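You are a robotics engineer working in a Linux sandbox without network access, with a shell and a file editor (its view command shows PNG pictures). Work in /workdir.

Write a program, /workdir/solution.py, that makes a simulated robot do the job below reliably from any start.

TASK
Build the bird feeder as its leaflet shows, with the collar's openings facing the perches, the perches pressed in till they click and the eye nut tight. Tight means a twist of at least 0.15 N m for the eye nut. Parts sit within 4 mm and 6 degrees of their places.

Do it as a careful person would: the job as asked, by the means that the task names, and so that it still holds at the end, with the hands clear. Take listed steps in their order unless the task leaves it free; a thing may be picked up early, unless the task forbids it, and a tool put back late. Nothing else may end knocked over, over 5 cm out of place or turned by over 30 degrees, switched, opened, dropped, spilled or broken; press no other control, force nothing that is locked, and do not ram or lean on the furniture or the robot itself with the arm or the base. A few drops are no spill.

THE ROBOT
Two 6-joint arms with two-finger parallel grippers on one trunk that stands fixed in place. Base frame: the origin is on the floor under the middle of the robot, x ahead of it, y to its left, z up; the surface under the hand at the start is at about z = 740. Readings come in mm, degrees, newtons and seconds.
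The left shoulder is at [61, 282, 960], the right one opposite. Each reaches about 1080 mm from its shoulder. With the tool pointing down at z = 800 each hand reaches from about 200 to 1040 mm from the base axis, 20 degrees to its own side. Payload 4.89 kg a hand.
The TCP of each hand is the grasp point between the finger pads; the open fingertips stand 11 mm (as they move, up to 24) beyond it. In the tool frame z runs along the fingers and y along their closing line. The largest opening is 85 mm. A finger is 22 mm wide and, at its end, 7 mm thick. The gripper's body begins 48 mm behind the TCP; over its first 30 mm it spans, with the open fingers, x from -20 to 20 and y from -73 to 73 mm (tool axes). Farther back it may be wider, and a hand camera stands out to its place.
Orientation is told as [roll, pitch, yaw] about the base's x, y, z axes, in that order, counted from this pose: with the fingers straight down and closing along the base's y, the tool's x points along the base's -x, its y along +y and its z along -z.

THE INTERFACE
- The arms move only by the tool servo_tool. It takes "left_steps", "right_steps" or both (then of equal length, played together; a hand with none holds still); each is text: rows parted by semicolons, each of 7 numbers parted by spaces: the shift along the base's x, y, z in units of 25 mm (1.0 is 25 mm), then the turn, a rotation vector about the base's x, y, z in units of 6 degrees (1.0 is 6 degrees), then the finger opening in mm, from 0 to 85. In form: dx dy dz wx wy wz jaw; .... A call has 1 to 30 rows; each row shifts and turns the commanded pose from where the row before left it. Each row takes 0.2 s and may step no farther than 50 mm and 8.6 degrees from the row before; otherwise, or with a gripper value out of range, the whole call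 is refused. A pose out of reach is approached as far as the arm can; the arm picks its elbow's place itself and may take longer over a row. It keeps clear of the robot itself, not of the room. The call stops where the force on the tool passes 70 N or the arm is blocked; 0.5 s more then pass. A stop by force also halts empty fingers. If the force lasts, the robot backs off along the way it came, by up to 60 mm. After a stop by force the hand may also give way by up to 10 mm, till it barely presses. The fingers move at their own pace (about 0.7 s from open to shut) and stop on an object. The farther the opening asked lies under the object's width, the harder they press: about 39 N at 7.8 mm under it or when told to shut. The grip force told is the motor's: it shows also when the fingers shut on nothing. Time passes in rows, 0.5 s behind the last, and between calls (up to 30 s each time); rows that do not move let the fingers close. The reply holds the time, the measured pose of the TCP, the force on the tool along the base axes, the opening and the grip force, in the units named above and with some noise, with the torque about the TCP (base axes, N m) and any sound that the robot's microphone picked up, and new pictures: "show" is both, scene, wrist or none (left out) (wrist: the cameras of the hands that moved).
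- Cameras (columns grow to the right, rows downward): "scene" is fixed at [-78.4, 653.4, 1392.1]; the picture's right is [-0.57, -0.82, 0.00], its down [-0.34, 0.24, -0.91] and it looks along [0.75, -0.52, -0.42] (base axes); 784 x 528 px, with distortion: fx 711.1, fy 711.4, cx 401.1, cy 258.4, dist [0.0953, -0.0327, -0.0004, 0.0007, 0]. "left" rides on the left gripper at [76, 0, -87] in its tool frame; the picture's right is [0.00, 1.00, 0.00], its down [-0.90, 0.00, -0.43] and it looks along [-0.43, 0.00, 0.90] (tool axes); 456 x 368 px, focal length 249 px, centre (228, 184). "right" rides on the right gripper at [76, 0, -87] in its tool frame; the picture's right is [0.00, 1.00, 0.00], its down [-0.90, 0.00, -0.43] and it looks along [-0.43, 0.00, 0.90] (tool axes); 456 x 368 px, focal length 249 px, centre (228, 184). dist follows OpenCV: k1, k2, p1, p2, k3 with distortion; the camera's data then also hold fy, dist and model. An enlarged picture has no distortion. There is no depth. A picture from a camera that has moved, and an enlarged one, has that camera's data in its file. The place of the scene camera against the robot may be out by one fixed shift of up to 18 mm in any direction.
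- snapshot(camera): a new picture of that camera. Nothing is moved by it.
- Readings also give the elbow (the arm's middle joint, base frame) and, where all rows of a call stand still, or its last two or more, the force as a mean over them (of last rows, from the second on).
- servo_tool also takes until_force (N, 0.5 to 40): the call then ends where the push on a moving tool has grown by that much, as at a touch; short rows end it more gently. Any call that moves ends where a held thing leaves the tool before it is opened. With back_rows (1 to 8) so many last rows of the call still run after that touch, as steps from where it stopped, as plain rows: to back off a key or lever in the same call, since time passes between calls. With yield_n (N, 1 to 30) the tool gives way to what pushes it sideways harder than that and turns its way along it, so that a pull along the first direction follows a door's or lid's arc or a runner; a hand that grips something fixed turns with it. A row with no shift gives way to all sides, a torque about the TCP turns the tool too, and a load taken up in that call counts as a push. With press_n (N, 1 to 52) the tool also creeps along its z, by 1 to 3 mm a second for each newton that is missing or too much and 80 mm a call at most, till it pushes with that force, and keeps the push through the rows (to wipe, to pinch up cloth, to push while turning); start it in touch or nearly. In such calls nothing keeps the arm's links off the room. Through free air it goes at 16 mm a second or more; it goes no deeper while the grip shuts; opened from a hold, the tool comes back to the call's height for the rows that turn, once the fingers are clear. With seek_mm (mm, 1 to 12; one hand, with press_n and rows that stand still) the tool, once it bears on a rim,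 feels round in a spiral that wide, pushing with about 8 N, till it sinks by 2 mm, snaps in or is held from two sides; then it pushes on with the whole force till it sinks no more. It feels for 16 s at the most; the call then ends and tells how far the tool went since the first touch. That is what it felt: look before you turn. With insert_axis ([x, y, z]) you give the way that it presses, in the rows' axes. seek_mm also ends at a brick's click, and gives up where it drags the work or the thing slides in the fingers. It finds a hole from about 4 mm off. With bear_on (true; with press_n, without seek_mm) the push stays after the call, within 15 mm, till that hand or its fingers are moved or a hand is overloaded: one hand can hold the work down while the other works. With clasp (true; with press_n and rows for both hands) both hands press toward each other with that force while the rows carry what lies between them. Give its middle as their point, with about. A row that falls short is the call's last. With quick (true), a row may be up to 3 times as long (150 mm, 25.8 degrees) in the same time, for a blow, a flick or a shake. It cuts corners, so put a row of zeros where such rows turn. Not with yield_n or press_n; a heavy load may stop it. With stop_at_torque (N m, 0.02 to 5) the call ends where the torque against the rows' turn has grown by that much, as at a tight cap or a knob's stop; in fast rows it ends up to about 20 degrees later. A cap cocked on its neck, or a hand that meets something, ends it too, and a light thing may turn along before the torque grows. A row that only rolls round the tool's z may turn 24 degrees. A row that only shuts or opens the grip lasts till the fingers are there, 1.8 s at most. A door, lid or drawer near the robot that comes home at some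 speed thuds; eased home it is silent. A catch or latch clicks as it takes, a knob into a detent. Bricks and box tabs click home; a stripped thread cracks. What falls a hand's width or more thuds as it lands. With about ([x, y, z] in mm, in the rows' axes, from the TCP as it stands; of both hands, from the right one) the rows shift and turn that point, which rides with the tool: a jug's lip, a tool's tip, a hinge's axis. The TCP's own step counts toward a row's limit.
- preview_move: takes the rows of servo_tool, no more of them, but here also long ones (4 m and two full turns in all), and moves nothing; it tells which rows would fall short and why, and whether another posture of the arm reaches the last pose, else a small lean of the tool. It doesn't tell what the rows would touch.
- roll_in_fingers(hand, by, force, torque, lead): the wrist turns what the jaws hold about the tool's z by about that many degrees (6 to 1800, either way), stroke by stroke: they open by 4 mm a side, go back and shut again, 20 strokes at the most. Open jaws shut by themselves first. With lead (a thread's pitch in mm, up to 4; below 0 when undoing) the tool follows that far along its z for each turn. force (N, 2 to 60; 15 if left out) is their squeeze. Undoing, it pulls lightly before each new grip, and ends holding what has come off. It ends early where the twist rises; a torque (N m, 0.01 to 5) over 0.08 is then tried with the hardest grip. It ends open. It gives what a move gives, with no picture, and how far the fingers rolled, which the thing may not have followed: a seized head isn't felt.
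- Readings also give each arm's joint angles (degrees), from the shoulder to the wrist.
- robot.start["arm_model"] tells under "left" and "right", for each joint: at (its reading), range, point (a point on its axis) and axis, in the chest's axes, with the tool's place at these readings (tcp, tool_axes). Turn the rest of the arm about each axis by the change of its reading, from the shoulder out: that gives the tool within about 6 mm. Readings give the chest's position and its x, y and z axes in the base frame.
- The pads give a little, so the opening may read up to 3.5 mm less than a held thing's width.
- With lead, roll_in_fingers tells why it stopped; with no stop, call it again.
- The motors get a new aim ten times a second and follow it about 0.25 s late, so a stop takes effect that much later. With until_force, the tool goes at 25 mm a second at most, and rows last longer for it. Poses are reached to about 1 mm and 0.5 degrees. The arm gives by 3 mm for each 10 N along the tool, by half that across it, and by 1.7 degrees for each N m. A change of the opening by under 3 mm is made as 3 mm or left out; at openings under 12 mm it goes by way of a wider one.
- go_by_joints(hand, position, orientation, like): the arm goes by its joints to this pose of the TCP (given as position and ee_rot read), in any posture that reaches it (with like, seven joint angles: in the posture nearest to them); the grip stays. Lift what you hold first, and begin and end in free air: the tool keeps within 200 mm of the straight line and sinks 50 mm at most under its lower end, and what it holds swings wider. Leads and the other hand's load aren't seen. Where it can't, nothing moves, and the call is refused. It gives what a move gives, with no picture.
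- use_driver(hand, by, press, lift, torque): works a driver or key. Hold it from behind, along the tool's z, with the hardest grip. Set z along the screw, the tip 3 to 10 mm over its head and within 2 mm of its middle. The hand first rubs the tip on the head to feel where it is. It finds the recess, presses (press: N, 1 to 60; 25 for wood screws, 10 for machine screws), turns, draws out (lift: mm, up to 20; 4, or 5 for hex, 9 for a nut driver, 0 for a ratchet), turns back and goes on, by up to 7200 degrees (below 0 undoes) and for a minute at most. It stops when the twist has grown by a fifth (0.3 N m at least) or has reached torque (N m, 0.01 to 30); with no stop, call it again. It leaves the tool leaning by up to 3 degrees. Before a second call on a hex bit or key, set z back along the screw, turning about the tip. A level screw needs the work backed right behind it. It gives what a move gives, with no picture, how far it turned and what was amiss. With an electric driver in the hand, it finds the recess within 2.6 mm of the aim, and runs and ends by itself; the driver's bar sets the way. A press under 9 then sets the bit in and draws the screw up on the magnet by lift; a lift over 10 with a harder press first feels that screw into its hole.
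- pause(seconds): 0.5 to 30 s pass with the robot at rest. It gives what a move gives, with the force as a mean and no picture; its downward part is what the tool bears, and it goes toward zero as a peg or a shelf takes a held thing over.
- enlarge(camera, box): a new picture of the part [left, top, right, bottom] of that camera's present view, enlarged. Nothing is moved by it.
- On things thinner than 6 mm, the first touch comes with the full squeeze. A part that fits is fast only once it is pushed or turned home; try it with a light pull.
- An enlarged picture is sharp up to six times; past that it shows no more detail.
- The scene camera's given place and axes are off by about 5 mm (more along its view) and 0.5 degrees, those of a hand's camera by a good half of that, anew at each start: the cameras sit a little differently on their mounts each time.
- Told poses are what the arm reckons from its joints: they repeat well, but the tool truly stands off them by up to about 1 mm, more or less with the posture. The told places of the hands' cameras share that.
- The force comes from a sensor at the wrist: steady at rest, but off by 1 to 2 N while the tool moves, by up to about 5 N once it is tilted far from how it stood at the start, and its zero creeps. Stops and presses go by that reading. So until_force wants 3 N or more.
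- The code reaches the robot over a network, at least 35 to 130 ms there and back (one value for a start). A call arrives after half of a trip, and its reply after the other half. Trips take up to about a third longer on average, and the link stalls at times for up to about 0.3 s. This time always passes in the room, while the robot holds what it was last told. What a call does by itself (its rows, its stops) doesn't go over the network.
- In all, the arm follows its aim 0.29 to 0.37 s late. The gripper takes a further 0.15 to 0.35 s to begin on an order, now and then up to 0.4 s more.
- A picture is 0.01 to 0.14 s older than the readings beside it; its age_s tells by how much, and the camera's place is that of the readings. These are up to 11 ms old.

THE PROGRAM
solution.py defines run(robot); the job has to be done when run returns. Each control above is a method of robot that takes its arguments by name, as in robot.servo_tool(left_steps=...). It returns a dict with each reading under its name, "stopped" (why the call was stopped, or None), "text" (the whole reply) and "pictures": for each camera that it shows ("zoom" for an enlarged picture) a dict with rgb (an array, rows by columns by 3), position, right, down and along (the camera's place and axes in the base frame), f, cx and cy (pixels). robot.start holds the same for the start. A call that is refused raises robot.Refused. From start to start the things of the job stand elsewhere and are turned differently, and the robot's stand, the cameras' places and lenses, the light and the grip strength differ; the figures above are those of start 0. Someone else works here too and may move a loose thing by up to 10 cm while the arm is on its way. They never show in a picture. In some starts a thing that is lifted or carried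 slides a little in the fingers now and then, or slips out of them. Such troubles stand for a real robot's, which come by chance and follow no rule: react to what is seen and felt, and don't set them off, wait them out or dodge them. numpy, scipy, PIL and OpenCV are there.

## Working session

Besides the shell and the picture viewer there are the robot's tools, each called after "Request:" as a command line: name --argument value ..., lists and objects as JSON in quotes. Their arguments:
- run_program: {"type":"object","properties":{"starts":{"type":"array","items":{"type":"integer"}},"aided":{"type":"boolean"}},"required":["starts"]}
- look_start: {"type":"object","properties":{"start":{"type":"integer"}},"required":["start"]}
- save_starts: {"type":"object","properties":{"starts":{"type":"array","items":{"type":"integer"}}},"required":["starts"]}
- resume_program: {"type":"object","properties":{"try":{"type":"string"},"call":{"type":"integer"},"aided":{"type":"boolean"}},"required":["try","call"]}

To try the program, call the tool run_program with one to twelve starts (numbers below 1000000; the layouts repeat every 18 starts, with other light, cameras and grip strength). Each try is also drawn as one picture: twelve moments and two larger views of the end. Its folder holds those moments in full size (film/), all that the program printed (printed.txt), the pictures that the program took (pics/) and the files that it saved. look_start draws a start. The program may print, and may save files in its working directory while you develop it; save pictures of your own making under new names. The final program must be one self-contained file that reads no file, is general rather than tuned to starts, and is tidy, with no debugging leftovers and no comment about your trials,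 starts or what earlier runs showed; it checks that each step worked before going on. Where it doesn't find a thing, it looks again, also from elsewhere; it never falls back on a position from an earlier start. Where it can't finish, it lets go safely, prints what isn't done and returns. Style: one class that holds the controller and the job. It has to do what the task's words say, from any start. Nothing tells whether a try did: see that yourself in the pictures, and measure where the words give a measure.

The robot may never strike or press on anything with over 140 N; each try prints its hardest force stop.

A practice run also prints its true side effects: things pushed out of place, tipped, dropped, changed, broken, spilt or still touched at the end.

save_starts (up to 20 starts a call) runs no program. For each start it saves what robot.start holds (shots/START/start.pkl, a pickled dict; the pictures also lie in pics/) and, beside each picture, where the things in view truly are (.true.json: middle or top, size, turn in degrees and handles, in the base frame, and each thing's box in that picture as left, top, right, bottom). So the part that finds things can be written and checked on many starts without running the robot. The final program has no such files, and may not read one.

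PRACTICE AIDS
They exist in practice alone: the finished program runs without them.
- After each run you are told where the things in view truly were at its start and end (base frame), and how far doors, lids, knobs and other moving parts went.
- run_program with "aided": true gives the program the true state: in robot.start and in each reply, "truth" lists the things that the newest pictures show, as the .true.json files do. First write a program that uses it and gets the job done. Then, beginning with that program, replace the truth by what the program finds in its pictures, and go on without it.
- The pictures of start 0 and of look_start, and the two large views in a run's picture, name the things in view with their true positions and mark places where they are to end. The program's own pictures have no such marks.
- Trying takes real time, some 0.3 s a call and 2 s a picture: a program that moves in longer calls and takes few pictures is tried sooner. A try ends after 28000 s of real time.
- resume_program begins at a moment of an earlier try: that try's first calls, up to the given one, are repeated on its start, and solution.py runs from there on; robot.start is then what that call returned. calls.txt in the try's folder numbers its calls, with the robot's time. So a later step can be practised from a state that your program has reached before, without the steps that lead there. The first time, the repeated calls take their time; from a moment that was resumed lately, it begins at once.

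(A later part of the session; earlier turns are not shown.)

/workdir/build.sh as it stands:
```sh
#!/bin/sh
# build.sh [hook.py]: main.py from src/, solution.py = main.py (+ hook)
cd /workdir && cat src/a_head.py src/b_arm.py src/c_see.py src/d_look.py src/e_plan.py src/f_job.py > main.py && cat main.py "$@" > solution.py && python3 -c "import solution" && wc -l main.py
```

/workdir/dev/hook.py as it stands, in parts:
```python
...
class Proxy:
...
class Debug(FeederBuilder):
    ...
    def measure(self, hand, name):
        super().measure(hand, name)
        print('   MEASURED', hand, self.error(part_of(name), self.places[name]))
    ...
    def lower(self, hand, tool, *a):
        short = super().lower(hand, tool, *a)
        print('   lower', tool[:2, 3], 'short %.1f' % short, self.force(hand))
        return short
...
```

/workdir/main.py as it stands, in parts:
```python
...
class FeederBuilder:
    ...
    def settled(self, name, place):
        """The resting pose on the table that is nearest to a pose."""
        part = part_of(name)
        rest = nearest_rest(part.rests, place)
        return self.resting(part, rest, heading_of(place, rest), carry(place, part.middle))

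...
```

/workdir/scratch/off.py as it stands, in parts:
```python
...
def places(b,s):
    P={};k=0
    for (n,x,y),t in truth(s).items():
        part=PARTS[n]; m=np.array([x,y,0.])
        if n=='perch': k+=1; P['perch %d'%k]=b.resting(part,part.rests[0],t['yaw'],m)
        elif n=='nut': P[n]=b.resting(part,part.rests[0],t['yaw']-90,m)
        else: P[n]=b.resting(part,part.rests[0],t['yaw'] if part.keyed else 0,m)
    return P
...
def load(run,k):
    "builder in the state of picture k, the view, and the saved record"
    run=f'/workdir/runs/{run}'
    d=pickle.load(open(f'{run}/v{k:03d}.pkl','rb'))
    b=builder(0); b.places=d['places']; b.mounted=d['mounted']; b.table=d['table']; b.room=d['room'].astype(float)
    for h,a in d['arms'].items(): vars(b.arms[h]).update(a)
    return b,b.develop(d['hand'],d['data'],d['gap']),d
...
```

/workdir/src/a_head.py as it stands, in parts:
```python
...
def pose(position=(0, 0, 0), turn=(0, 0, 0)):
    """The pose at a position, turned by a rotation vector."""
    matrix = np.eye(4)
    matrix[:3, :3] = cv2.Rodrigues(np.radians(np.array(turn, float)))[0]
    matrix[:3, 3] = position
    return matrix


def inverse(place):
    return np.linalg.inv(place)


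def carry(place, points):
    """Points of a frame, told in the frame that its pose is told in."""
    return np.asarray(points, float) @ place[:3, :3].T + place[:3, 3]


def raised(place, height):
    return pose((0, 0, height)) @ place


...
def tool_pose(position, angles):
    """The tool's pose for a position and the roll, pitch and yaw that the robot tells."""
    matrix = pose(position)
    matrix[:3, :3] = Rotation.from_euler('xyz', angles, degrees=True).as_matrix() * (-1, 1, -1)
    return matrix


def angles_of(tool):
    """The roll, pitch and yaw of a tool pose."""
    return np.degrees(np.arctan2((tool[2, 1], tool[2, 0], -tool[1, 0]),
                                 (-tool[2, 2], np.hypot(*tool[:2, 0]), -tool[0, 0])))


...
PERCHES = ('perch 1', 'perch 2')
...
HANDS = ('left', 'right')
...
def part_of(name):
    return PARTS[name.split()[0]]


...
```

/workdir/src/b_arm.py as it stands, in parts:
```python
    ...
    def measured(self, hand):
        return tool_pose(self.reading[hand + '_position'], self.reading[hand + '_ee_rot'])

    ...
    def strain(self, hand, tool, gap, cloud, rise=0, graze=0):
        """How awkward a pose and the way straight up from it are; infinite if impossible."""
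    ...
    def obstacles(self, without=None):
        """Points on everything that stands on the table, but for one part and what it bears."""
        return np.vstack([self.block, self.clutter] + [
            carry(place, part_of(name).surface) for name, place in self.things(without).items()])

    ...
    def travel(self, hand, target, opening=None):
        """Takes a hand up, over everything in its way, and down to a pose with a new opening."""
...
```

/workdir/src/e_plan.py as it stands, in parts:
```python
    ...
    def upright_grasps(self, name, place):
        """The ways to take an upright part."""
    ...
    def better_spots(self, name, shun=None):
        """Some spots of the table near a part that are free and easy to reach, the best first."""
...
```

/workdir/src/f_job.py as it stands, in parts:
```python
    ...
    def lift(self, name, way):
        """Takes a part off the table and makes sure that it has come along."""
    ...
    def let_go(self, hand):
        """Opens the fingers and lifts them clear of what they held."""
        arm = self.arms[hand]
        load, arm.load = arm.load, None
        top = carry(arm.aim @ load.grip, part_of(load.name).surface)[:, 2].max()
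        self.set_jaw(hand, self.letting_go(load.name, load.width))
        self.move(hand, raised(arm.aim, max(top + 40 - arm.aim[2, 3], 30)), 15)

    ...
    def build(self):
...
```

```bash
cd /workdir; cat dev/hook.py dev/drop.py; cat scratch/t_plan.py; nproc
```

```text
# ======== development hook (not part of the final program)
import pickle, sys, time, traceback
np.set_printoptions(precision=1, suppress=True, linewidth=200)
NAMES = {'feeder dish': 'dish', 'seed cone': 'cone', 'port collar': 'collar', 'perch': 'perch', 'seed tube': 'tube',
         'tube top': 'top', 'rain roof': 'roof', 'eye nut': 'nut'}
class Proxy:
    def __init__(s, robot):
        s.robot = robot; s.start = robot.start; s.Refused = robot.Refused; s.last = None; s.calls = 0
    def __getattr__(s, name):
        f = getattr(s.robot, name)
        def call(**kw):
            s.last = f(**kw); s.calls += 1
            h = s.last.get('heard')
            if h: print('   HEARD', h, 'call', s.calls)
            return s.last
        return call
class Debug(FeederBuilder):
    count = 0
    truth = []
    def develop(self, hand, data, gap):
        stack = [f.name for f in traceback.extract_stack()[:-2] if f.name not in ('persist', 'build', 'run', '<module>')]
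        self.truth = self.robot.last.get('truth') or []
        pickle.dump(dict(hand=hand, data=dict(data), gap=gap, truth=self.truth, stack=stack[-5:], places=self.places, mounted=self.mounted,
                         arms={h: vars(a) for h, a in self.arms.items()}, table=self.table, room=self.room.astype(np.float16), call=self.robot.calls,
                         block=self.block, clutter=self.clutter), open('v%03d.pkl' % self.count, 'wb'))
        self.count += 1
        return super().develop(hand, data, gap)
    def error(self, part, place):
        kind = [k for k, p in PARTS.items() if p is part][0]
        mid = carry(place, (0, 0, {'dish': 89, 'perch': 18, 'nut': 20.7}.get(kind, part.middle[2])))
        near = [t for t in self.truth if NAMES.get(t['name']) == kind]
        tilt = np.degrees(np.arccos(np.clip(place[2, 2], -1, 1)))
        text = '%s at %s yaw %.1f tilt %.1f' % (kind, mid, yaw_of(place), tilt)
        if near:
            t = min(near, key=lambda t: np.linalg.norm(mid - t['centre']))
            text += ' ERR %s dyaw %.1f truetilt %s' % (mid - t['centre'], wrapped(yaw_of(place) - t['yaw'], 90), t['tilt'])
        return text
    def fit(self, views, part, place, *a, **k):
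        out, agreeing = super().fit(views, part, place, *a, **k)
        who = '/'.join(f.name for f in traceback.extract_stack()[-3:-1])
        self.agree.append(round(float(agreeing), 2))
        if 'fit_dish' not in who and 'fit_anyhow' not in who and 'genexpr' not in who and 'follow_load' not in who:
            print('   v%03d %s fit %.2f moved %s' % (self.count - 1, who, agreeing, (out - place)[:3, 3]), self.error(part, out))
        return out, agreeing
    agree = []
    def measure(self, hand, name):
        super().measure(hand, name)
        print('   MEASURED', hand, self.error(part_of(name), self.places[name]))
    def examine(self, hand, name):
        t = time.time(); views, place, agreeing = super().examine(hand, name)
        print('   v%03d EXAMINED %.2f rest %d %.0fs' % (self.count - 1, agreeing, self.at_rest(name, place), time.time() - t), self.error(part_of(name), place))
        return views, place, agreeing
    def inspect(self, hand, name):
        self.agree = []
        try: super().inspect(hand, name)
        finally: print('   v%03d inspect agree' % (self.count - 1), sorted(self.agree[1 + (name != 'nut'):])[::-1][:4])
        print('   INSPECT', hand, self.mounted[name][:3, 3], 'rel yaw %.1f' % wrapped(yaw_of(self.mounted[name]), 180), self.error(part_of(name), self.things()[name]))
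    def survey(self, *a):
        super().survey(*a)
        print('survey', ' '.join('%s(%d,%d)%s' % (n, *p[:2, 3], 'U' if p[2, 2] > .9 else 'L') for n, p in self.places.items()), len(self.clutter))
    def calibrate(self, h):
        super().calibrate(h); a = self.arms[h]
        print('calib', h, a.correction[:3, 3], np.round(turn_of(a.correction), 2).tolist(), 'table %.1f' % self.table)
    def take(self, name, way):
        print('TAKE', name, way.hand, 'cost %.1f' % way.cost, angles_of(way.tool), 'goal', way.goal[:3, 3], 'call', self.robot.calls, 't', self.reading['time_s'])
        super().take(name, way)
    def follow_load(self, hand):
        load = self.arms[hand].load; g = load.grip; self.agree = []
        slid = super().follow_load(hand)
        print('   v%03d GRIP' % (self.count - 1), self.agree, 'gap', self.gap(hand), self.error(part_of(load.name), self.measured(hand) @ g))
        if load.grip is not g: print('   SLID %.1f' % slid, self.error(part_of(load.name), self.measured(hand) @ load.grip))
        return slid
    def lower(self, hand, tool, *a):
        short = super().lower(hand, tool, *a)
        print('   lower', tool[:2, 3], 'short %.1f' % short, self.force(hand))
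        return short
    def use(self, control, **kw):
        n = self.clicks; before = self.reading
        r = super().use(control, **kw)
        if self.clicks > n: print('   CLICK at', [before[h + '_ft_force'][2] for h in HANDS])
        if 'press_n' in kw:
            h = 'left' if 'left_steps' in kw else 'right'
            print('   screw press', kw['press_n'], 'z', r[h + '_position'][2], 'yaw', r[h + '_ee_rot'][2], 'tz', r[h + '_wrist_torque'][2], 'gap', r[h + '_finger_gap'], 'STOP' * bool(r['stopped']))
        elif r.get('stopped') and 'until_force' not in kw: print('   STOPPED', r['stopped'])
        return r
    def report(self, trouble):
        super().report(trouble)
        print('   at call', self.robot.calls, 'picture', self.count, [f.name for f in traceback.extract_tb(trouble.__traceback__)][1:])
        if not isinstance(trouble, RuntimeError): print('BUG', traceback.format_exc())
def run(robot):
    t = time.time()
    Debug(Proxy(robot)).build()
    print('real time %.0f' % (time.time() - t))
    print(' ' * 2600 + '.')

# ======== recovery test: lets go of each carried part once, on purpose (development only)
class Dropper(Debug):
    fuse = None; after = None; broken = False; t0 = time.time(); wanted = None
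    def travel(self, hand, target, opening=None):
        load = self.arms[hand].load
        self.fuse = None
        if load and load.name == self.wanted and sys._getframe(1).f_code.co_name in ('insert', 'trial'):
            self.wanted = None
            far = np.linalg.norm((target - self.arms[hand].aim)[:2, 3])
            self.fuse = hand, target[:3, 3], self.dice.uniform(3, 50 if load.name == 'perch 2' else far)
        try: super().travel(hand, target, opening)
        finally: self.fuse = None
    def use(self, control, **kw):
        if time.time() - self.t0 > 3600: raise KeyboardInterrupt
        if self.fuse and self.fuse[0] + '_steps' in kw:
            hand, goal, near = self.fuse; rows = kw[hand + '_steps'].split(';')
            path = self.reading[hand + '_position'] + 25 * np.cumsum([np.array(r.split()[:3], float) for r in rows], 0)
            hit = np.flatnonzero(np.linalg.norm((path - goal)[:, :2], axis=1) < near)
            if len(hit):
                n = int(hit[0]) + 1; rows += [' '.join(['0'] * 6 + rows[-1].split()[6:])] * 2; rows = rows[:30]
                load = self.arms[hand].load; self.fuse = None
                wide = min(self.gap(hand) + 14, 85)
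                rows = rows[:max(n - 2, 0)] + [' '.join(r.split()[:6] + [str(wide)]) for r in rows[max(n - 2, 0):n + 2]]
                kw[hand + '_steps'] = ';'.join(rows)
                super().use(control, **kw)
                r = super().use(control, **{hand + '_steps': ';'.join(['0 0 0 0 0 0 0'] * 7)})
                print('DROPPED', load.name, 'from', load.origin[:3, 3], 'tool at', r[hand + '_position'], 'dish', self.places['dish'][:2, 3])
                r = dict(r, stopped='dropped'); self.after = load.name
                return r
        return super().use(control, **kw)
    def develop(self, hand, data, gap):
        view = super().develop(hand, data, gap)
        seen = [t for t in self.truth if self.after and NAMES.get(t['name']) == self.after.split()[0]]
        if len(seen) > str(self.after).startswith('perch'):
            self.landed = [(t['centre'], t['tilt'], int(np.hypot(*(t['centre'][:2] - self.places['dish'][:2, 3])))) for t in seen if not (t['name'] == 'perch' and t['tilt'] < 3 and len([u for u in seen if u['tilt'] >= 3]))]
            print('LANDED', self.after, self.landed); self.after = None
        return view
    def trial(self, name):
        if self.troubled: self.measure(self.nearest('dish'), 'dish')
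        way = self.fetch(name)
        if self.wanted:
            self.travel(way.hand, raised(way.goal @ inverse(self.arms[way.hand].load.grip), way.drop))
        self.put_aside(way.hand)
    def build(self):
        self.dice = np.random.default_rng(int(self.robot.start['pictures']['left']['rgb'].sum()) % 100000)
        self.persist(self.survey)
        for hand in HANDS: self.persist(self.calibrate, hand)
        self.persist(self.prepare)
        for name in ORDER:
            self.wanted, self.landed, t, k = name, None, self.reading['time_s'], self.count
            try:
                self.persist(self.trial if self.broken and not name.startswith('perch') else self.mount, name, tries=6); ok = 'OK'
            except RuntimeError:
                ok = 'FAILED'; self.broken |= name in ('collar', 'tube', 'top', 'roof')
                self.clear_hands()
            print('RESULT', name, ok, 'undropped' if self.wanted or not self.landed and not self.after else self.landed, 'pics %d-%d' % (k, self.count), '%ds' % (self.reading['time_s'] - t))
            self.after = None
        self.clear_hands()
        for hand in HANDS: self.park(hand)
TIME_LIMIT = 4000
def run(robot):
    t = time.time()
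    try: Dropper(Proxy(robot)).build()
    except KeyboardInterrupt: print('OUT OF REAL TIME')
    print('real time %.0f' % (time.time() - t))
    print(' ' * 2600 + '.')
from off import *
import main
def fmt(way):
    return '%s[%.1f p(%d,%d)]'%(way.hand[0],way.cost,angles_of(way.tool)[2],-angles_of(way.tool)[1])
for s in ([int(a) for a in sys.argv[1:]] or range(18)):
    b=builder(s); b.places=places(b,s); b.find_block()
    top=((b.cells[...,0]>615)&(b.cells[...,0]<1080)&(b.cells[...,1]>-560)&(b.cells[...,1]<370)).astype(np.uint8)
    b.room=10*cv2.distanceTransform(top,cv2.DIST_L2,5)
    t=time.time(); out=[]
    if not b.can_finish(b.places['dish']):
        g=b.dish_goal()
        out.append('DISH d%.0f t%.0f ok%d'%(np.linalg.norm((g-b.places['dish'])[:2,3]),wrapped(yaw_of(g)-yaw_of(b.places['dish'])),b.can_finish(g))); b.places['dish']=g
    for n in ORDER:
        o=n+':'
        for k in range(4):
            w=b.next_move(n)
            if not w: o+='FAIL'; break
            if w.final: o+=fmt(w); break
            o+='S'+fmt(w)+'d%.0f>'%np.linalg.norm((w.goal-b.places[n])[:2,3]); b.places[n]=w.goal
        if n=='nut' or not w or w.cost>5 or k: out.append(o)
        if w: b.mounted[n]=inverse(b.places['dish'])@w.goal
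        del b.places[n]
    print(s,'%.0fs'%(time.time()-t),*out,flush=True)
2
```

```bash
cd /workdir; cat src/d_look.py
```

```text
    # ---- Looking

    def viewpoint(self, hand, point, distance, yaw, lean, name=None):
        """A free tool pose, near the wished yaw and lean, from which the camera sees a point."""
        arm, cloud = self.arms[hand], self.obstacles()
        others = self.obstacles(name) if name else np.empty((0, 3))
        others = others[others[:, 2] > point[2] + 10] - point
        yaw += self.sway + np.degrees(np.arctan2(*(point - arm.base)[1::-1])) / 2
        options = sorted(
            (abs(turn - yaw) / 40 + abs(tilt - lean) / 20 + 2 * (far - 1), turn, tilt, far)
            for turn in range(-120, 121, 15) for tilt in (0, 12, 25, 38) for far in (1, 1.25, 1.6))
        best, least = None, np.inf
        for cost, turn, tilt, far in options:
            if cost > least:
                break
            tool = tool_pose((0, 0, 0), (0, -tilt, turn))
            ray = carry(tool, (-.2, 0, .98))
            tool[:3, 3] = point - ray * distance * far - carry(tool, arm.mount[:3, 3])
            reach, roll, _ = self.links(hand, tool)
            if reach < 4 or roll < 0 or self.clearances(hand, tool, 85, cloud).min() < 25:
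                continue
            in_sight = np.linalg.norm(np.cross(others, ray), axis=1) < 35
            cost += min(in_sight.sum() / 30, 2) + 10 / reach
            if cost < least:
                best, least = tool, cost
        if best is None:
            raise RuntimeError(f'the {hand} camera finds no place to look from')
        return best

    def look(self, hand, point, distance, yaw, lean, name=None):
        self.travel(hand, self.viewpoint(hand, point, distance, yaw, lean, name), 85)

    def survey(self, yaw=0):
        """Looks over the whole table for the loose parts and for what else stands there."""
        views = []
        for hand, x, y in (('left', 760, 280), ('left', 950, 280), ('left', 760, 0),
                           ('right', 950, 0), ('right', 950, -300), ('right', 760, -300)):
            self.look(hand, np.array([x, y, self.table]), 390, yaw, 12 * (x > 900))
            views.append(self.picture(hand))
        ground = np.dstack([self.cells, np.full(self.room.shape, self.table)])
        bare = np.max([self.sample(view.colours['wood'] * view.open, self.project(view, ground))
                       for view in views], axis=0) > .6
        bare = cv2.morphologyEx(bare.astype(np.uint8), cv2.MORPH_OPEN, np.ones((3, 3)))
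        top = cv2.morphologyEx(bare, cv2.MORPH_CLOSE, np.ones((19, 19)))
        self.room = top.astype(float)
        names = ['dish'] * (not self.mounted) + [name for name in ORDER if name not in self.mounted]
        self.places = {name: place for name, place in self.places.items() if name == 'dish'}
        for name in names + names:
            place = self.search(name, views)
            if place is not None:
                self.places[name] = self.alike(name, place)
        if all(name in self.places for name in PERCHES):
            self.places.update(zip(PERCHES, sorted(map(self.places.get, PERCHES), key=upright)))
        for view in views:
            self.hide(view, self.things())
        seen = np.max([self.sample(view.open, self.project(view, ground)) for view in views], 0)
        foreign = cv2.morphologyEx(((seen > .9) & (bare == 0)).astype(np.uint8), cv2.MORPH_OPEN,
                                   np.ones((2, 2)))
        self.room = 10 * cv2.distanceTransform(top & (1 - foreign), cv2.DIST_L2, 5)
        depth = 10 * cv2.distanceTransform(foreign, cv2.DIST_L2, 5)
        behind = (depth > 0) & (depth < 110) & (np.cumsum(bare, axis=0) > 5)
        behind &= np.indices(behind.shape).sum(0) % 2 == 0
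        self.clutter = np.c_[self.cells[behind], self.table + 2 * depth[behind]]
        self.find_block()

    def alike(self, name, place):
        """Keeps the dish's yaw, which its outline does not show."""
        if name == 'dish' and name in self.places:
            return pose(place[:3, 3], (0, 0, yaw_of(self.places[name])))
        return place

    def find_block(self):
        """Notes where the block is, while both perches stand in it."""
        stems = [place[:3, 3] for name, place in self.places.items()
                 if name in PERCHES and upright(place)]
        if len(stems) == 2 and abs(np.linalg.norm(stems[1] - stems[0]) - BLOCK_PITCH) < 12:
            place = pose((*np.mean(stems, axis=0)[:2], self.table + 16),
                         (0, 0, bearing_of(stems[1] - stems[0])))
            self.block = carry(place, np.mgrid[-65:66:10, -25:26:10, :1].reshape(3, -1).T)

    def spot(self, hand, name):
        """Brings the places of a part and of its neighbours up to date from one picture."""
        view, found = self.picture(hand), False
        loose = self.things().keys() - self.mounted.keys()
        for other in sorted(loose, key=lambda other: (other != name, other)):
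            part, place = part_of(other), self.places[other]
            covered = other == 'dish' and 'tube' in self.mounted
            if other != name and (covered or self.showing(view, part, place) < .99):
                continue
            score, shifted = self.match(view, part, place, 6)
            if score < .6 or other == name != 'dish':
                better = self.search(other, [view], place[:3, 3])
                if better is not None and self.match(view, part, better, 1)[0] > score + .03:
                    self.places[other] = shifted = self.alike(other, better)
                    score = .6
            if other == name and score > .35:
                self.places[name], found = shifted, True
        self.find_block()
        return found

    def close_up(self, hand, name, place, margin=0):
        """An enlarged picture of a part, without what other parts hide of it."""
        corners = carry(place, part_of(name).corners)
        view = self.picture(hand, np.vstack([corners + shift for shift in (
            *margin * np.eye(3), *-margin * np.eye(3))]))
        eye = self.camera(view)[:3, 3]

        def distance(other, there):
            return np.linalg.norm(carry(there, part_of(other).middle) - eye)

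        self.hide(view, {other: there for other, there in self.things().items()
                         if other not in (name, 'dish')
                         and (name == 'dish' or distance(other, there) < distance(name, place))})
        return view

    def find(self, hand, name, yaw=0, lean=0):
        """Brings a hand's camera over a part, looking elsewhere if it is not where it was."""
        part = part_of(name)
        for turn in (0, 45, -45, 0):
            if name not in self.places:
                self.survey(turn)
            if name in self.places:
                self.look(hand, carry(self.places[name], part.middle), 190 + 1.5 * part.radius,
                          yaw + turn, lean, name)
                if self.spot(hand, name):
                    return
                if turn:
                    self.survey(turn)
        raise RuntimeError(f'the {name} is not to be seen')

    def fit_resting(self, views, name, place, slack=1):
        """Fits a part that rests on the table, starting from about where it is."""
        part = part_of(name)
        rest, place = nearest_rest(part.rests, place), self.settled(name, place)
        spread = ((6, 6, 1.5, 12 * part.flat + .1, 2, 8) if rest[0] % 180
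                  else (6, 6, slack, .1 * slack, .1 * slack, 8 * part.flat + .05))
        pivot = pose(carry(place, part.middle), (0, 0, heading_of(place, rest)))
        return self.fit(views, part, place, spread, pivot)

    def fit_dish(self, view, slack=1):
        """Fits the dish to a picture: first its rim, then its yaw by the sockets."""
        dish, place = PARTS['dish'], self.settled('dish', self.places['dish'])
        place, agreeing = max((self.fit_resting([view], 'dish', start, slack)
                               for start in (place, self.match(view, dish, place, 15)[1])),
                              key=lambda option: option[1])
        if 'perch 2' in self.mounted:
            return place, agreeing
        return self.fit([view], dish, self.socket_yaw(view, place),
                        (1, 1, slack, .1 * slack, .1 * slack, 1), widths=(1.5, 1.2, .8, .6))

    def measure(self, hand, name):
        """Finds the exact pose of a loose part, with the hand that is to use it."""
        part = part_of(name)
        if name == 'dish' and self.mounted:
            self.look(hand, self.places[name][:3, 3], 300, 0, 38 if 'top' in self.mounted else 12)
            self.follow_dish(hand)
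            return
        self.find(hand, name, *(-40, 25) * (name == 'collar'))
        views = [self.close_up(hand, name, self.places[name])]
        place, agreeing = (self.fit_dish(views[0]) if name == 'dish'
                           else self.fit_resting(views, name, self.places[name]))
        fallen = name in self.fallen or not (upright(place) or name == 'nut')
        if (name == 'collar' or part.flat) and not fallen:
            self.look(hand, carry(place, part.middle), 190 + 1.5 * part.radius, 40, 25, name)
            views.append(self.close_up(hand, name, place))
            place, agreeing = self.fit_resting(views, name, place)
        if name != 'dish' and (fallen or agreeing < .55):
            views, place, agreeing = self.examine(hand, name)
        if agreeing < .45:
            if name != 'dish':
                del self.places[name]
            raise RuntimeError(f'the {name} does not look as expected')
        self.places[name] = place
        if name == 'collar' and upright(place) and self.at_rest(name, place):
            self.places[name] = self.arch_yaw(views, place)

    def examine(self, hand, name):
        """Views and fits a part that may have fallen in any way, also onto other things."""
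        part, place, views = part_of(name), self.places[name], []
        for yaw, lean in ((0, 0), (-50, 25), (50, 25)):
            self.look(hand, carry(place, part.middle), 210 + part.radius, yaw, lean, name)
            views.append(self.close_up(hand, name, place, 25))
        place, agreeing = self.fit_anyhow(views, part, place)
        if name == 'tube' and place[2, 2] < .5 * place[0, 2]:
            place = turned(part, place)
        if self.at_rest(name, place):
            flat, share = self.fit_resting(views, name, place)
            if share > agreeing - .05:
                return views, flat, share
        return views, place, agreeing

    def dish_before(self, view):
        """The dish's pose before a camera whose seat on its hand is not known yet."""
        arm, options = self.arms[view.hand], []
        for depth in (8, -8, 0):
            arm.correction = pose((0, 0, depth))
            place, agreeing = self.fit_dish(view, 6)
            options.append((agreeing, inverse(self.camera(view)) @ place))
        return max(options, key=lambda option: option[0])[1]

    def calibrate(self, hand):
        """Finds from views of the dish how a camera sits on its hand."""
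        views, singly = [], []
        self.arms[hand].correction = pose()
        self.find(hand, 'dish', -55)
        for distance, yaw, lean in ((205, -35, 38), (205, 35, 38), (400, 55, 0), (0, 0, 0)):
            views.append(self.close_up(hand, 'dish', self.places['dish'], 3))
            singly.append(self.dish_before(views[-1]))
            place = self.places['dish'] = self.camera(views[-1]) @ singly[-1]
            if distance:
                self.look(hand, place[:3, 3], distance, yaw, lean, 'dish')
        for slack in (9, .02):
            level = pose((*place[:2, 3], self.table), (0, 0, yaw_of(place)))
            place, agreeing = self.fit(views, PARTS['dish'], level, (9, 9, slack, .1, .1, 5),
                                       widths=[.8] * 4, singly=singly)
            if agreeing < .7 or np.abs(self.arms[hand].correction[:3, 3]).max() > 18:
                raise RuntimeError('the views of the dish do not agree')
            if abs(place[2, 3] - self.table) > 8:
                self.table = place[2, 3]
        self.places['dish'] = place

    def follow_dish(self, hand):
        """Measures the dish again from where the hand is."""
        load = self.arms[hand].load
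        view = self.close_up(hand, 'dish', self.places['dish'])
        if load:
            self.hide(view, {load.name: view.tool @ load.grip})
        place, agreeing = self.fit_dish(view, .7)
        if agreeing < .55:
            self.spot(hand, 'dish')
            raise RuntimeError('the dish is not where it was')
        self.places['dish'] = place

    def follow_load(self, hand):
        """Allows for the held part having slid in the fingers; tells by how much."""
        load, tool = self.arms[hand].load, self.measured(hand)
        part, place = part_of(load.name), tool @ load.grip
        pads = pose(carry(tool, (0, 0, fingertip(load.width) - 8)), (0, 0, yaw_of(tool)))
        slides = [pads @ pose(turn=(0, tilt, 0)) @ inverse(pads) @ raised(place, -sag)
                  for sag in range(0, 28 if part.height > 38 else 15, 7)
                  for tilt in (0,) + (-10, 10, -20, 20) * (load.name not in PERCHES)]
        view = self.picture(hand, np.vstack([carry(slid, part.corners) for slid in slides]))
        steady = self.fit([view], part, place, (.3, .3, .3, .2, .4, .2), pads, (2, 1.2, .8))[1]
        if steady > .75:
            return 0
        spread = (.3, .2, 4, .2, .1 if load.name in PERCHES else 4, .2)
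        expected, seen, agreeing = len(self.contour(view, part, place, True)[0]) + 1, place, 0
        for slid in slides:
            slid, share = self.fit([view], part, slid, spread, pads)
            share *= min(len(self.contour(view, part, slid, True)[0]) / (.9 * expected), 1)
            if share > agreeing:
                seen, agreeing = slid, share
        if agreeing < max(steady + .15, .55):
            if steady < .3:
                raise RuntimeError(f'the {load.name} is not where it should be in the fingers')
            return 0
        load.grip = inverse(tool) @ seen
        return np.linalg.norm(carry(seen, part.corners) - carry(place, part.corners), axis=1).max()

    def inspect(self, hand, name):
        """Measures how a part sits in the feeder."""
        part, views = part_of(name), []
        for yaw in (-40, 40):
            middle = carry(self.things()[name], part.middle)
            self.look(hand, middle, 220 + part.radius, yaw, 25, name)
            if not views or name != 'nut':
                self.follow_dish(hand)
            views.append(self.close_up(hand, name, self.things()[name]))
        place = self.things()[name]
        place, agreeing = max(
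            (self.fit(views, part, raised(place, height) @ pose(turn=(0, 0, yaw)),
                      (2, 2, 4, 1, 1, 8 if part.flat else .1))
             for height in (0, 7, -7) for yaw in range(0, 180 if part.flat else 1, 30)),
            key=lambda option: option[1])
        off = (inverse(self.places['dish']) @ place)[:2, 3]
        shown = max(self.match(view, part, place, 2)[0] for view in views)
        if (agreeing < .4 or shown < .15
                or abs(np.hypot(*off) - SOCKET_OFFSET * (name in PERCHES)) > 6):
            del self.mounted[name]
            self.fallen.add(name)
            self.places[name] = self.settled(name, place)
            raise RuntimeError(f'the {name} is not in its place')
        if name == 'collar':
            place = self.arch_yaw(views, place)
        elif name in PERCHES:
            turn = wrapped(np.degrees(np.arctan2(off[1], off[0])), 180)
            self.places['dish'] = self.places['dish'] @ pose(turn=(0, 0, turn))
        self.mounted[name] = inverse(self.places['dish']) @ place
        self.places.pop(name, None)
```

```bash
cd /workdir/scratch; cat plan.txt | head -30; timeout 550 python3 t_plan.py > plan2.txt 2>&1; cat plan2.txt
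```

```text
0 16s DISH d24 t0 ok1 nut:Sl[4.5 p(-29,0)]d25>Sl[4.2 p(29,36)]d20>l[1.5 p(-29,0)]
1 3s perch 2:l[5.4 p(-75,37)] nut:Sr[4.1 p(72,36)]d12>r[1.1 p(29,0)]
2 4s DISH d13 t0 ok1 nut:Sr[4.8 p(-81,-44)]d8>r[1.9 p(59,0)]
3 6s DISH d58 t0 ok1 nut:Sr[4.1 p(3,36)]d4>r[1.8 p(59,0)]
4 5s DISH d23 t0 ok1 nut:Sr[4.9 p(53,36)]d16>r[1.6 p(29,0)]
5 3s nut:Sr[4.9 p(-74,-43)]d16>r[2.1 p(59,0)]
6 5s DISH d31 t0 ok1 nut:Sl[6.7 p(18,-44)]d63>r[1.9 p(59,0)]
7 5s DISH d37 t0 ok1 collar:l[5.6 p(-75,43)] perch 2:l[5.4 p(-57,38)] nut:Sr[5.3 p(-104,-43)]d123>r[2.1 p(59,0)]
8 15s DISH d38 t0 ok1 nut:Sr[4.5 p(22,35)]d343>r[1.7 p(59,0)]
9 5s DISH d64 t0 ok1 nut:Sr[4.7 p(75,36)]d152>r[1.6 p(29,0)]
10 3s nut:Sr[4.2 p(53,35)]d4>r[1.2 p(29,0)]
11 7s DISH d23 t25 ok1 nut:Sl[4.7 p(-3,36)]d58>r[1.9 p(-29,0)]
12 3s nut:Sl[4.4 p(9,36)]d22>r[1.4 p(-29,0)]
13 7s DISH d34 t-25 ok1 nut:Sl[4.6 p(21,35)]d28>r[1.9 p(-29,0)]
14 4s DISH d65 t0 ok1 nut:Sr[4.3 p(-1,36)]d198>l[2.5 p(59,0)]
15 3s nut:Sl[4.9 p(-72,36)]d104>r[1.3 p(-29,0)]
16 6s DISH d15 t25 ok1 perch 2:l[5.5 p(-108,38)] nut:Sl[5.4 p(-83,36)]d196>r[1.6 p(0,0)]
17 2s nut:Sl[4.5 p(12,-44)]d23>r[1.3 p(59,0)]
0 39s DISH d24 t0 ok1 nut:Sr[4.6 p(151,-19)]d206>Sr[4.8 p(0,36)]d22>r[2.1 p(29,0)]
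1 5s perch 2:l[5.4 p(-76,37)] nut:Sr[4.0 p(72,36)]d144>r[1.1 p(0,0)]
2 7s DISH d13 t0 ok1 nut:Sr[4.9 p(-82,-44)]d55>r[1.6 p(29,0)]
3 9s DISH d58 t0 ok1 nut:Sr[4.1 p(3,36)]d109>r[1.5 p(29,0)]
4 8s DISH d23 t0 ok1 nut:Sr[4.9 p(53,36)]d16>r[1.6 p(29,0)]
5 4s nut:Sr[5.0 p(-75,-43)]d16>r[1.8 p(29,0)]
6 8s DISH d31 t0 ok1 nut:Sl[7.2 p(18,-44)]d121>r[2.1 p(59,0)]
7 7s DISH d37 t0 ok1 collar:l[5.5 p(-75,43)] perch 2:l[5.4 p(-56,38)] nut:Sr[5.3 p(-104,-43)]d123>r[1.7 p(29,0)]
8 26s DISH d38 t0 ok1 nut:Sr[7.5 p(22,35)]d309>r[2.9 p(59,0)]
9 8s DISH d64 t0 ok1 nut:Sr[5.0 p(74,36)]d362>r[1.6 p(29,0)]
10 5s nut:Sr[4.3 p(53,36)]d277>r[1.3 p(29,0)]
11 10s DISH d23 t25 ok1 nut:Sl[4.8 p(-3,36)]d73>r[1.9 p(-29,0)]
12 5s nut:Sr[4.3 p(9,36)]d29>r[1.3 p(0,0)]
13 10s DISH d34 t-25 ok1 nut:Sr[4.7 p(21,35)]d88>r[1.7 p(0,0)]
14 7s DISH d65 t0 ok1 nut:Sr[4.8 p(-1,35)]d278>l[2.1 p(29,0)]
15 4s nut:Sr[5.2 p(106,-44)]d94>r[1.4 p(-29,0)]
16 9s DISH d15 t25 ok1 perch 2:l[5.5 p(-108,38)] nut:Sl[6.2 p(97,-44)]d330>r[1.6 p(29,0)]
17 4s nut:Sl[4.9 p(12,-44)]d79>r[1.4 p(59,0)]
```

```bash
cd /workdir; ls runs | tail -14; cat scratch/log.sh; grep -n -E "TAKE|Trouble|INSPECT|Fitted|Not done" runs/026*120*/printed.txt | cut -c1-200 | head -50; cat scratch/t_lie.py
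```

```text
025_start208
025_start209
025_start210
025_start211
026_start112
026_start113
026_start114
026_start115
026_start116
026_start117
026_start118
026_start119
026_start120
026_start121
#!/bin/sh
# log.sh RUN pattern : short log
for d in /workdir/runs/$1*; do echo "== $(basename $d)"; grep -E "$2" $d/printed.txt | sed -E 's/ at \[[^]]*\]//; s/goal \[[^]]*\]//; s/  +/ /g' | cut -c1-${3:-150}; done
13:TAKE cone right cost 2.7 [  0. -38. -30.] goal [ 854.2 -189.5  746. ] call 54 t 92.9
21:TAKE collar left cost 3.6 [  0. -43. -60.] goal [ 854.6 -189.5  745.8] call 78 t 140.6
23:Trouble: the collar is not where it was.
29:TAKE collar left cost 3.1 [ -0. -38. -45.] goal [ 854.3 -189.3  746.3] call 94 t 172.8
35:   INSPECT left [-0.5  0.8  5.8] rel yaw 0.3 collar at [ 856.3 -188.5  766. ] yaw 90.2 tilt 0.8 ERR [ 0.3  0.5 -0. ] dyaw -0.8 truetilt 0
39:TAKE perch 1 right cost 2.9 [ -0.  -30.   60.2] goal [ 855.6 -247.   751.1] call 127 t 234.8
45:   INSPECT right [58.1 -0.   9.9] rel yaw -4.9 perch at [ 853.7 -247.8  768.2] yaw 84.7 tilt 0.9 ERR [-0.3  0.2 -0.8] dyaw -0.3 truetilt 0
47:   INSPECT left [58.4 -0.  10.4] rel yaw -4.2 perch at [ 854.7 -247.8  768.6] yaw 84.9 tilt 1.2 ERR [ 0.7  0.2 -0.4] dyaw -0.1 truetilt 0
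48:Trouble: the perch 1 cannot be set right.
52:   INSPECT right [58.1 -0.  10.2] rel yaw -4.9 perch at [ 853.5 -247.8  768.2] yaw 84.8 tilt 1.1 ERR [-0.5  0.2 -0.8] dyaw -0.2 truetilt 0
54:   INSPECT left [58.6  0.  10.8] rel yaw -4.3 perch at [ 854.6 -247.8  768.7] yaw 84.9 tilt 1.5 ERR [ 0.6  0.2 -0.3] dyaw -0.1 truetilt 0
55:Trouble: the perch 1 cannot be set right.
59:   INSPECT right [58.2  0.  10.4] rel yaw -3.7 perch at [ 853.3 -247.9  768.5] yaw 85.5 tilt 1.0 ERR [-0.7  0.1 -0.5] dyaw 0.5 truetilt 0
61:   INSPECT left [58.6  0.  10.8] rel yaw -4.2 perch at [ 854.6 -247.6  768.8] yaw 84.8 tilt 1.6 ERR [ 0.6  0.4 -0.2] dyaw -0.2 truetilt 0
62:Trouble: the perch 1 cannot be set right.
66:   INSPECT right [58.3 -0.  10.1] rel yaw -5.1 perch at [ 853.9 -248.1  768.1] yaw 84.9 tilt 0.6 ERR [-0.1 -0.1 -0.9] dyaw -0.1 truetilt 0
68:   INSPECT left [58.5 -0.  10.1] rel yaw -4.7 perch at [ 854.8 -247.7  768.2] yaw 84.9 tilt 1.5 ERR [ 0.8  0.3 -0.8] dyaw -0.1 truetilt 0
69:Trouble: the perch 1 cannot be set right.
73:   INSPECT right [58.2  0.  10.8] rel yaw -4.5 perch at [ 853.2 -248.1  769. ] yaw 85.0 tilt 0.4 ERR [-0.8 -0.1  0. ] dyaw -0.0 truetilt 0
75:   INSPECT left [58.4 -0.   9.8] rel yaw -5.1 perch at [ 855.3 -247.6  767.9] yaw 84.9 tilt 1.1 ERR [ 1.3  0.4 -1.1] dyaw -0.1 truetilt 0
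76:Trouble: the perch 1 cannot be set right.
80:   INSPECT right [58.6 -0.   9.8] rel yaw -4.6 perch at [ 854.  -248.2  767.8] yaw 85.1 tilt 1.5 ERR [ 0.  -0.2 -1.2] dyaw 0.1 truetilt 0
82:   INSPECT left [58.4 -0.  10.4] rel yaw -4.6 perch at [ 854.7 -247.8  768.5] yaw 84.7 tilt 1.6 ERR [ 0.7  0.2 -0.5] dyaw -0.3 truetilt 0
83:Trouble: the perch 1 cannot be set right.
87:   INSPECT right [58.2  0.  10.3] rel yaw -4.6 perch at [ 853.6 -247.8  768.5] yaw 84.8 tilt 1.3 ERR [-0.4  0.2 -0.5] dyaw -0.2 truetilt 0
89:   INSPECT left [58.6 -0.  10.2] rel yaw -4.6 perch at [ 854.9 -247.7  768.1] yaw 84.9 tilt 1.5 ERR [ 0.9  0.3 -0.9] dyaw -0.1 truetilt 0
90:Trouble: the perch 1 cannot be set right.
94:   INSPECT right [58.4 -0.  10.4] rel yaw -4.6 perch at [ 853.4 -247.8  768.5] yaw 84.8 tilt 1.3 ERR [-0.6  0.2 -0.5] dyaw -0.2 truetilt 0
96:   INSPECT left [58.6  0.  10.5] rel yaw -4.3 perch at [ 854.7 -247.5  768.5] yaw 84.9 tilt 1.5 ERR [ 0.7  0.5 -0.5] dyaw -0.1 truetilt 0
97:Trouble: the perch 1 cannot be set right.
101:   INSPECT right [58.8  0.  11.1] rel yaw -3.9 perch at [ 853.1 -248.1  769.1] yaw 85.1 tilt 1.5 ERR [-0.9 -0.1  0.1] dyaw 0.1 truetilt 0
103:   INSPECT left [58.6  0.  10.6] rel yaw -4.2 perch at [ 854.7 -247.8  768.6] yaw 84.8 tilt 1.7 ERR [ 0.7  0.2 -0.4] dyaw -0.2 truetilt 0
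104:Trouble: the perch 1 cannot be set right.
108:   INSPECT right [58.4  0.  10.1] rel yaw -4.7 perch at [ 853.8 -248.1  768. ] yaw 84.8 tilt 0.8 ERR [-0.2 -0.1 -1. ] dyaw -0.2 truetilt 0
110:   INSPECT left [58.5 -0.  10.9] rel yaw -4.0 perch at [ 854.3 -247.6  768.7] yaw 84.9 tilt 1.4 ERR [ 0.3  0.4 -0.3] dyaw -0.1 truetilt 0
111:Trouble: the perch 1 cannot be set right.
from off import *
# t_lie.py SEED N part : planning for a part that lies somewhere near its start place
rng=np.random.default_rng(int(sys.argv[1])); name=sys.argv[3].replace('_',' ')
for trial in range(int(sys.argv[2])):
    s=int(rng.integers(18))
    b=builder(s); b.places=places(b,s); b.find_block()
    top=((b.cells[...,0]>615)&(b.cells[...,0]<1200)&(b.cells[...,1]>-560)&(b.cells[...,1]<370)).astype(np.uint8)
    b.room=10*cv2.distanceTransform(top,cv2.DIST_L2,5)
    if not b.can_finish(b.places['dish']): b.places['dish']=b.dish_goal()
    for n in ORDER[:ORDER.index(name)]:
        b.mounted[n]=pose(({'perch 1':58,'perch 2':-58}.get(n,0),0,part_of(n).seat)); del b.places[n]
    part=part_of(name); rest=([r for r in part.rests if r[0]%180]+[(180,0,0)])[0]; home=b.places[name][:3,3]
    if len(sys.argv)>4: rest=(180,0,0)
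    b.fallen.add(name)
    if name.startswith('perch'): b.holes=[home.copy()]
    while True:
        T=b.resting(part,rest,rng.uniform(-180,180),home+rng.normal(0,60,3)); S=carry(T,part.surface); C=b.obstacles(name)
        if S[:,0].min()>620 and min(np.linalg.norm(C[:,:2]-p[:2],axis=1).min() for p in S[::5])>5 and np.linalg.norm((T-b.places['dish'])[:2,3])>90: break
    if name=='tube' and T[2,2]<.5*T[0,2]: T=turned(part,T)
    b.places[name]=T; t=time.time(); o=''
    for k in range(4):
        w=b.next_move(name)
        if not w:
            o+='FAIL'
            for other in [x for x in ORDER if x!=name and x in b.places]:
                if np.linalg.norm((b.places[other]-b.places[name])[:3,3])<170:
                    P=b.places.pop(other); h=b.next_move(name); b.places[other]=P
                    if h: o+=' helps:%s(%s)'%(other,bool(b.staging(other,b.places[name][:3,3])))
            o+=' near:'+str(sorted((int(np.linalg.norm((P-b.places[name])[:2,3])),x) for x,P in b.things(name).items())[:2])+' block %d'%np.linalg.norm(b.block[:,:2]-b.places[name][:2,3],axis=1).min()
            break
        o+='%s%.0f>%.0f '%(w.hand[0],w.cost,tilt_of(w.goal))
        if w.final: break
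        b.places[name]=b.settled(name,w.goal) if not (name in PERCHES and upright(w.goal)) else w.goal
    print(s,T[:2,3].round(),'h%4d %s %.0fs'%(heading_of(T,rest),o,time.time()-t),flush=True)
```

```bash
cd /workdir; cat > dev/flip.py <<'EOF'

# ======== recovery test: stands the top on its head and fits the perches askew (development only)
class Flipper(Debug):
    t0 = time.time(); done = False
    def use(self, control, **kw):
        if time.time() - self.t0 > 3300: raise KeyboardInterrupt
        return super().use(control, **kw)
    def insert(self, name, way):
        if name in PERCHES:
            way.goal = way.goal @ pose(turn=(0, 0, 6.5))
        return super().insert(name, way)
    def upset(self, name):
        part = part_of(name)
        for _ in range(2):
            place, cloud, best = self.places[name], self.obstacles(name), None
            spots = self.better_spots(name)
            for g in self.upright_grasps(name, place):
                if abs(angles_of(g.tool)[1] + 38) > 1: continue
                grip = inverse(g.tool) @ place
                for hand in HANDS:
                    c = self.strain(hand, g.tool, 85, cloud, 30)
                    if c == np.inf or (_ and hand != chosen): continue
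                    for spot, yaw in itertools.product(spots[:4], range(-120, 121, 30)):
                        tool = tool_pose((0, 0, 0), (0, 60, yaw)); p = tool @ grip
                        tool[:3, 3] = spot - (*p[:2, 3], carry(p, part.corners)[:, 2].min() - 2)
                        k = c + self.strain(hand, tool, 75, cloud, 30)
                        if k < (best[0] if best else np.inf): best = k, hand, g, tool
            chosen = best[1]
            if not _: self.measure(chosen, name)
        k, hand, g, tool = best
        way = SimpleNamespace(**vars(g), hand=hand, rise=30, goal=place)
        self.lift(name, way)
        self.travel(hand, raised(tool, 30)); self.lower(hand, tool)
        self.places[name] = self.settled(name, self.measured(hand) @ self.arms[hand].load.grip)
        self.let_go(hand); self.fallen.add(name)
        print('UPSET', name)
    def mount(self, name):
        if name == 'top' and not self.done:
            self.done = True
            self.upset('top')
        return super().mount(name)
def run(robot):
    t = time.time()
    try: Flipper(Proxy(robot)).build()
    except KeyboardInterrupt: print('OUT OF REAL TIME')
    print('real time %.0f' % (time.time() - t))
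    print(' ' * 2600 + '.')
EOF
./build.sh dev/hook.py dev/flip.py; cp -r src scratch/src_027
```

```text
1862 main.py
```

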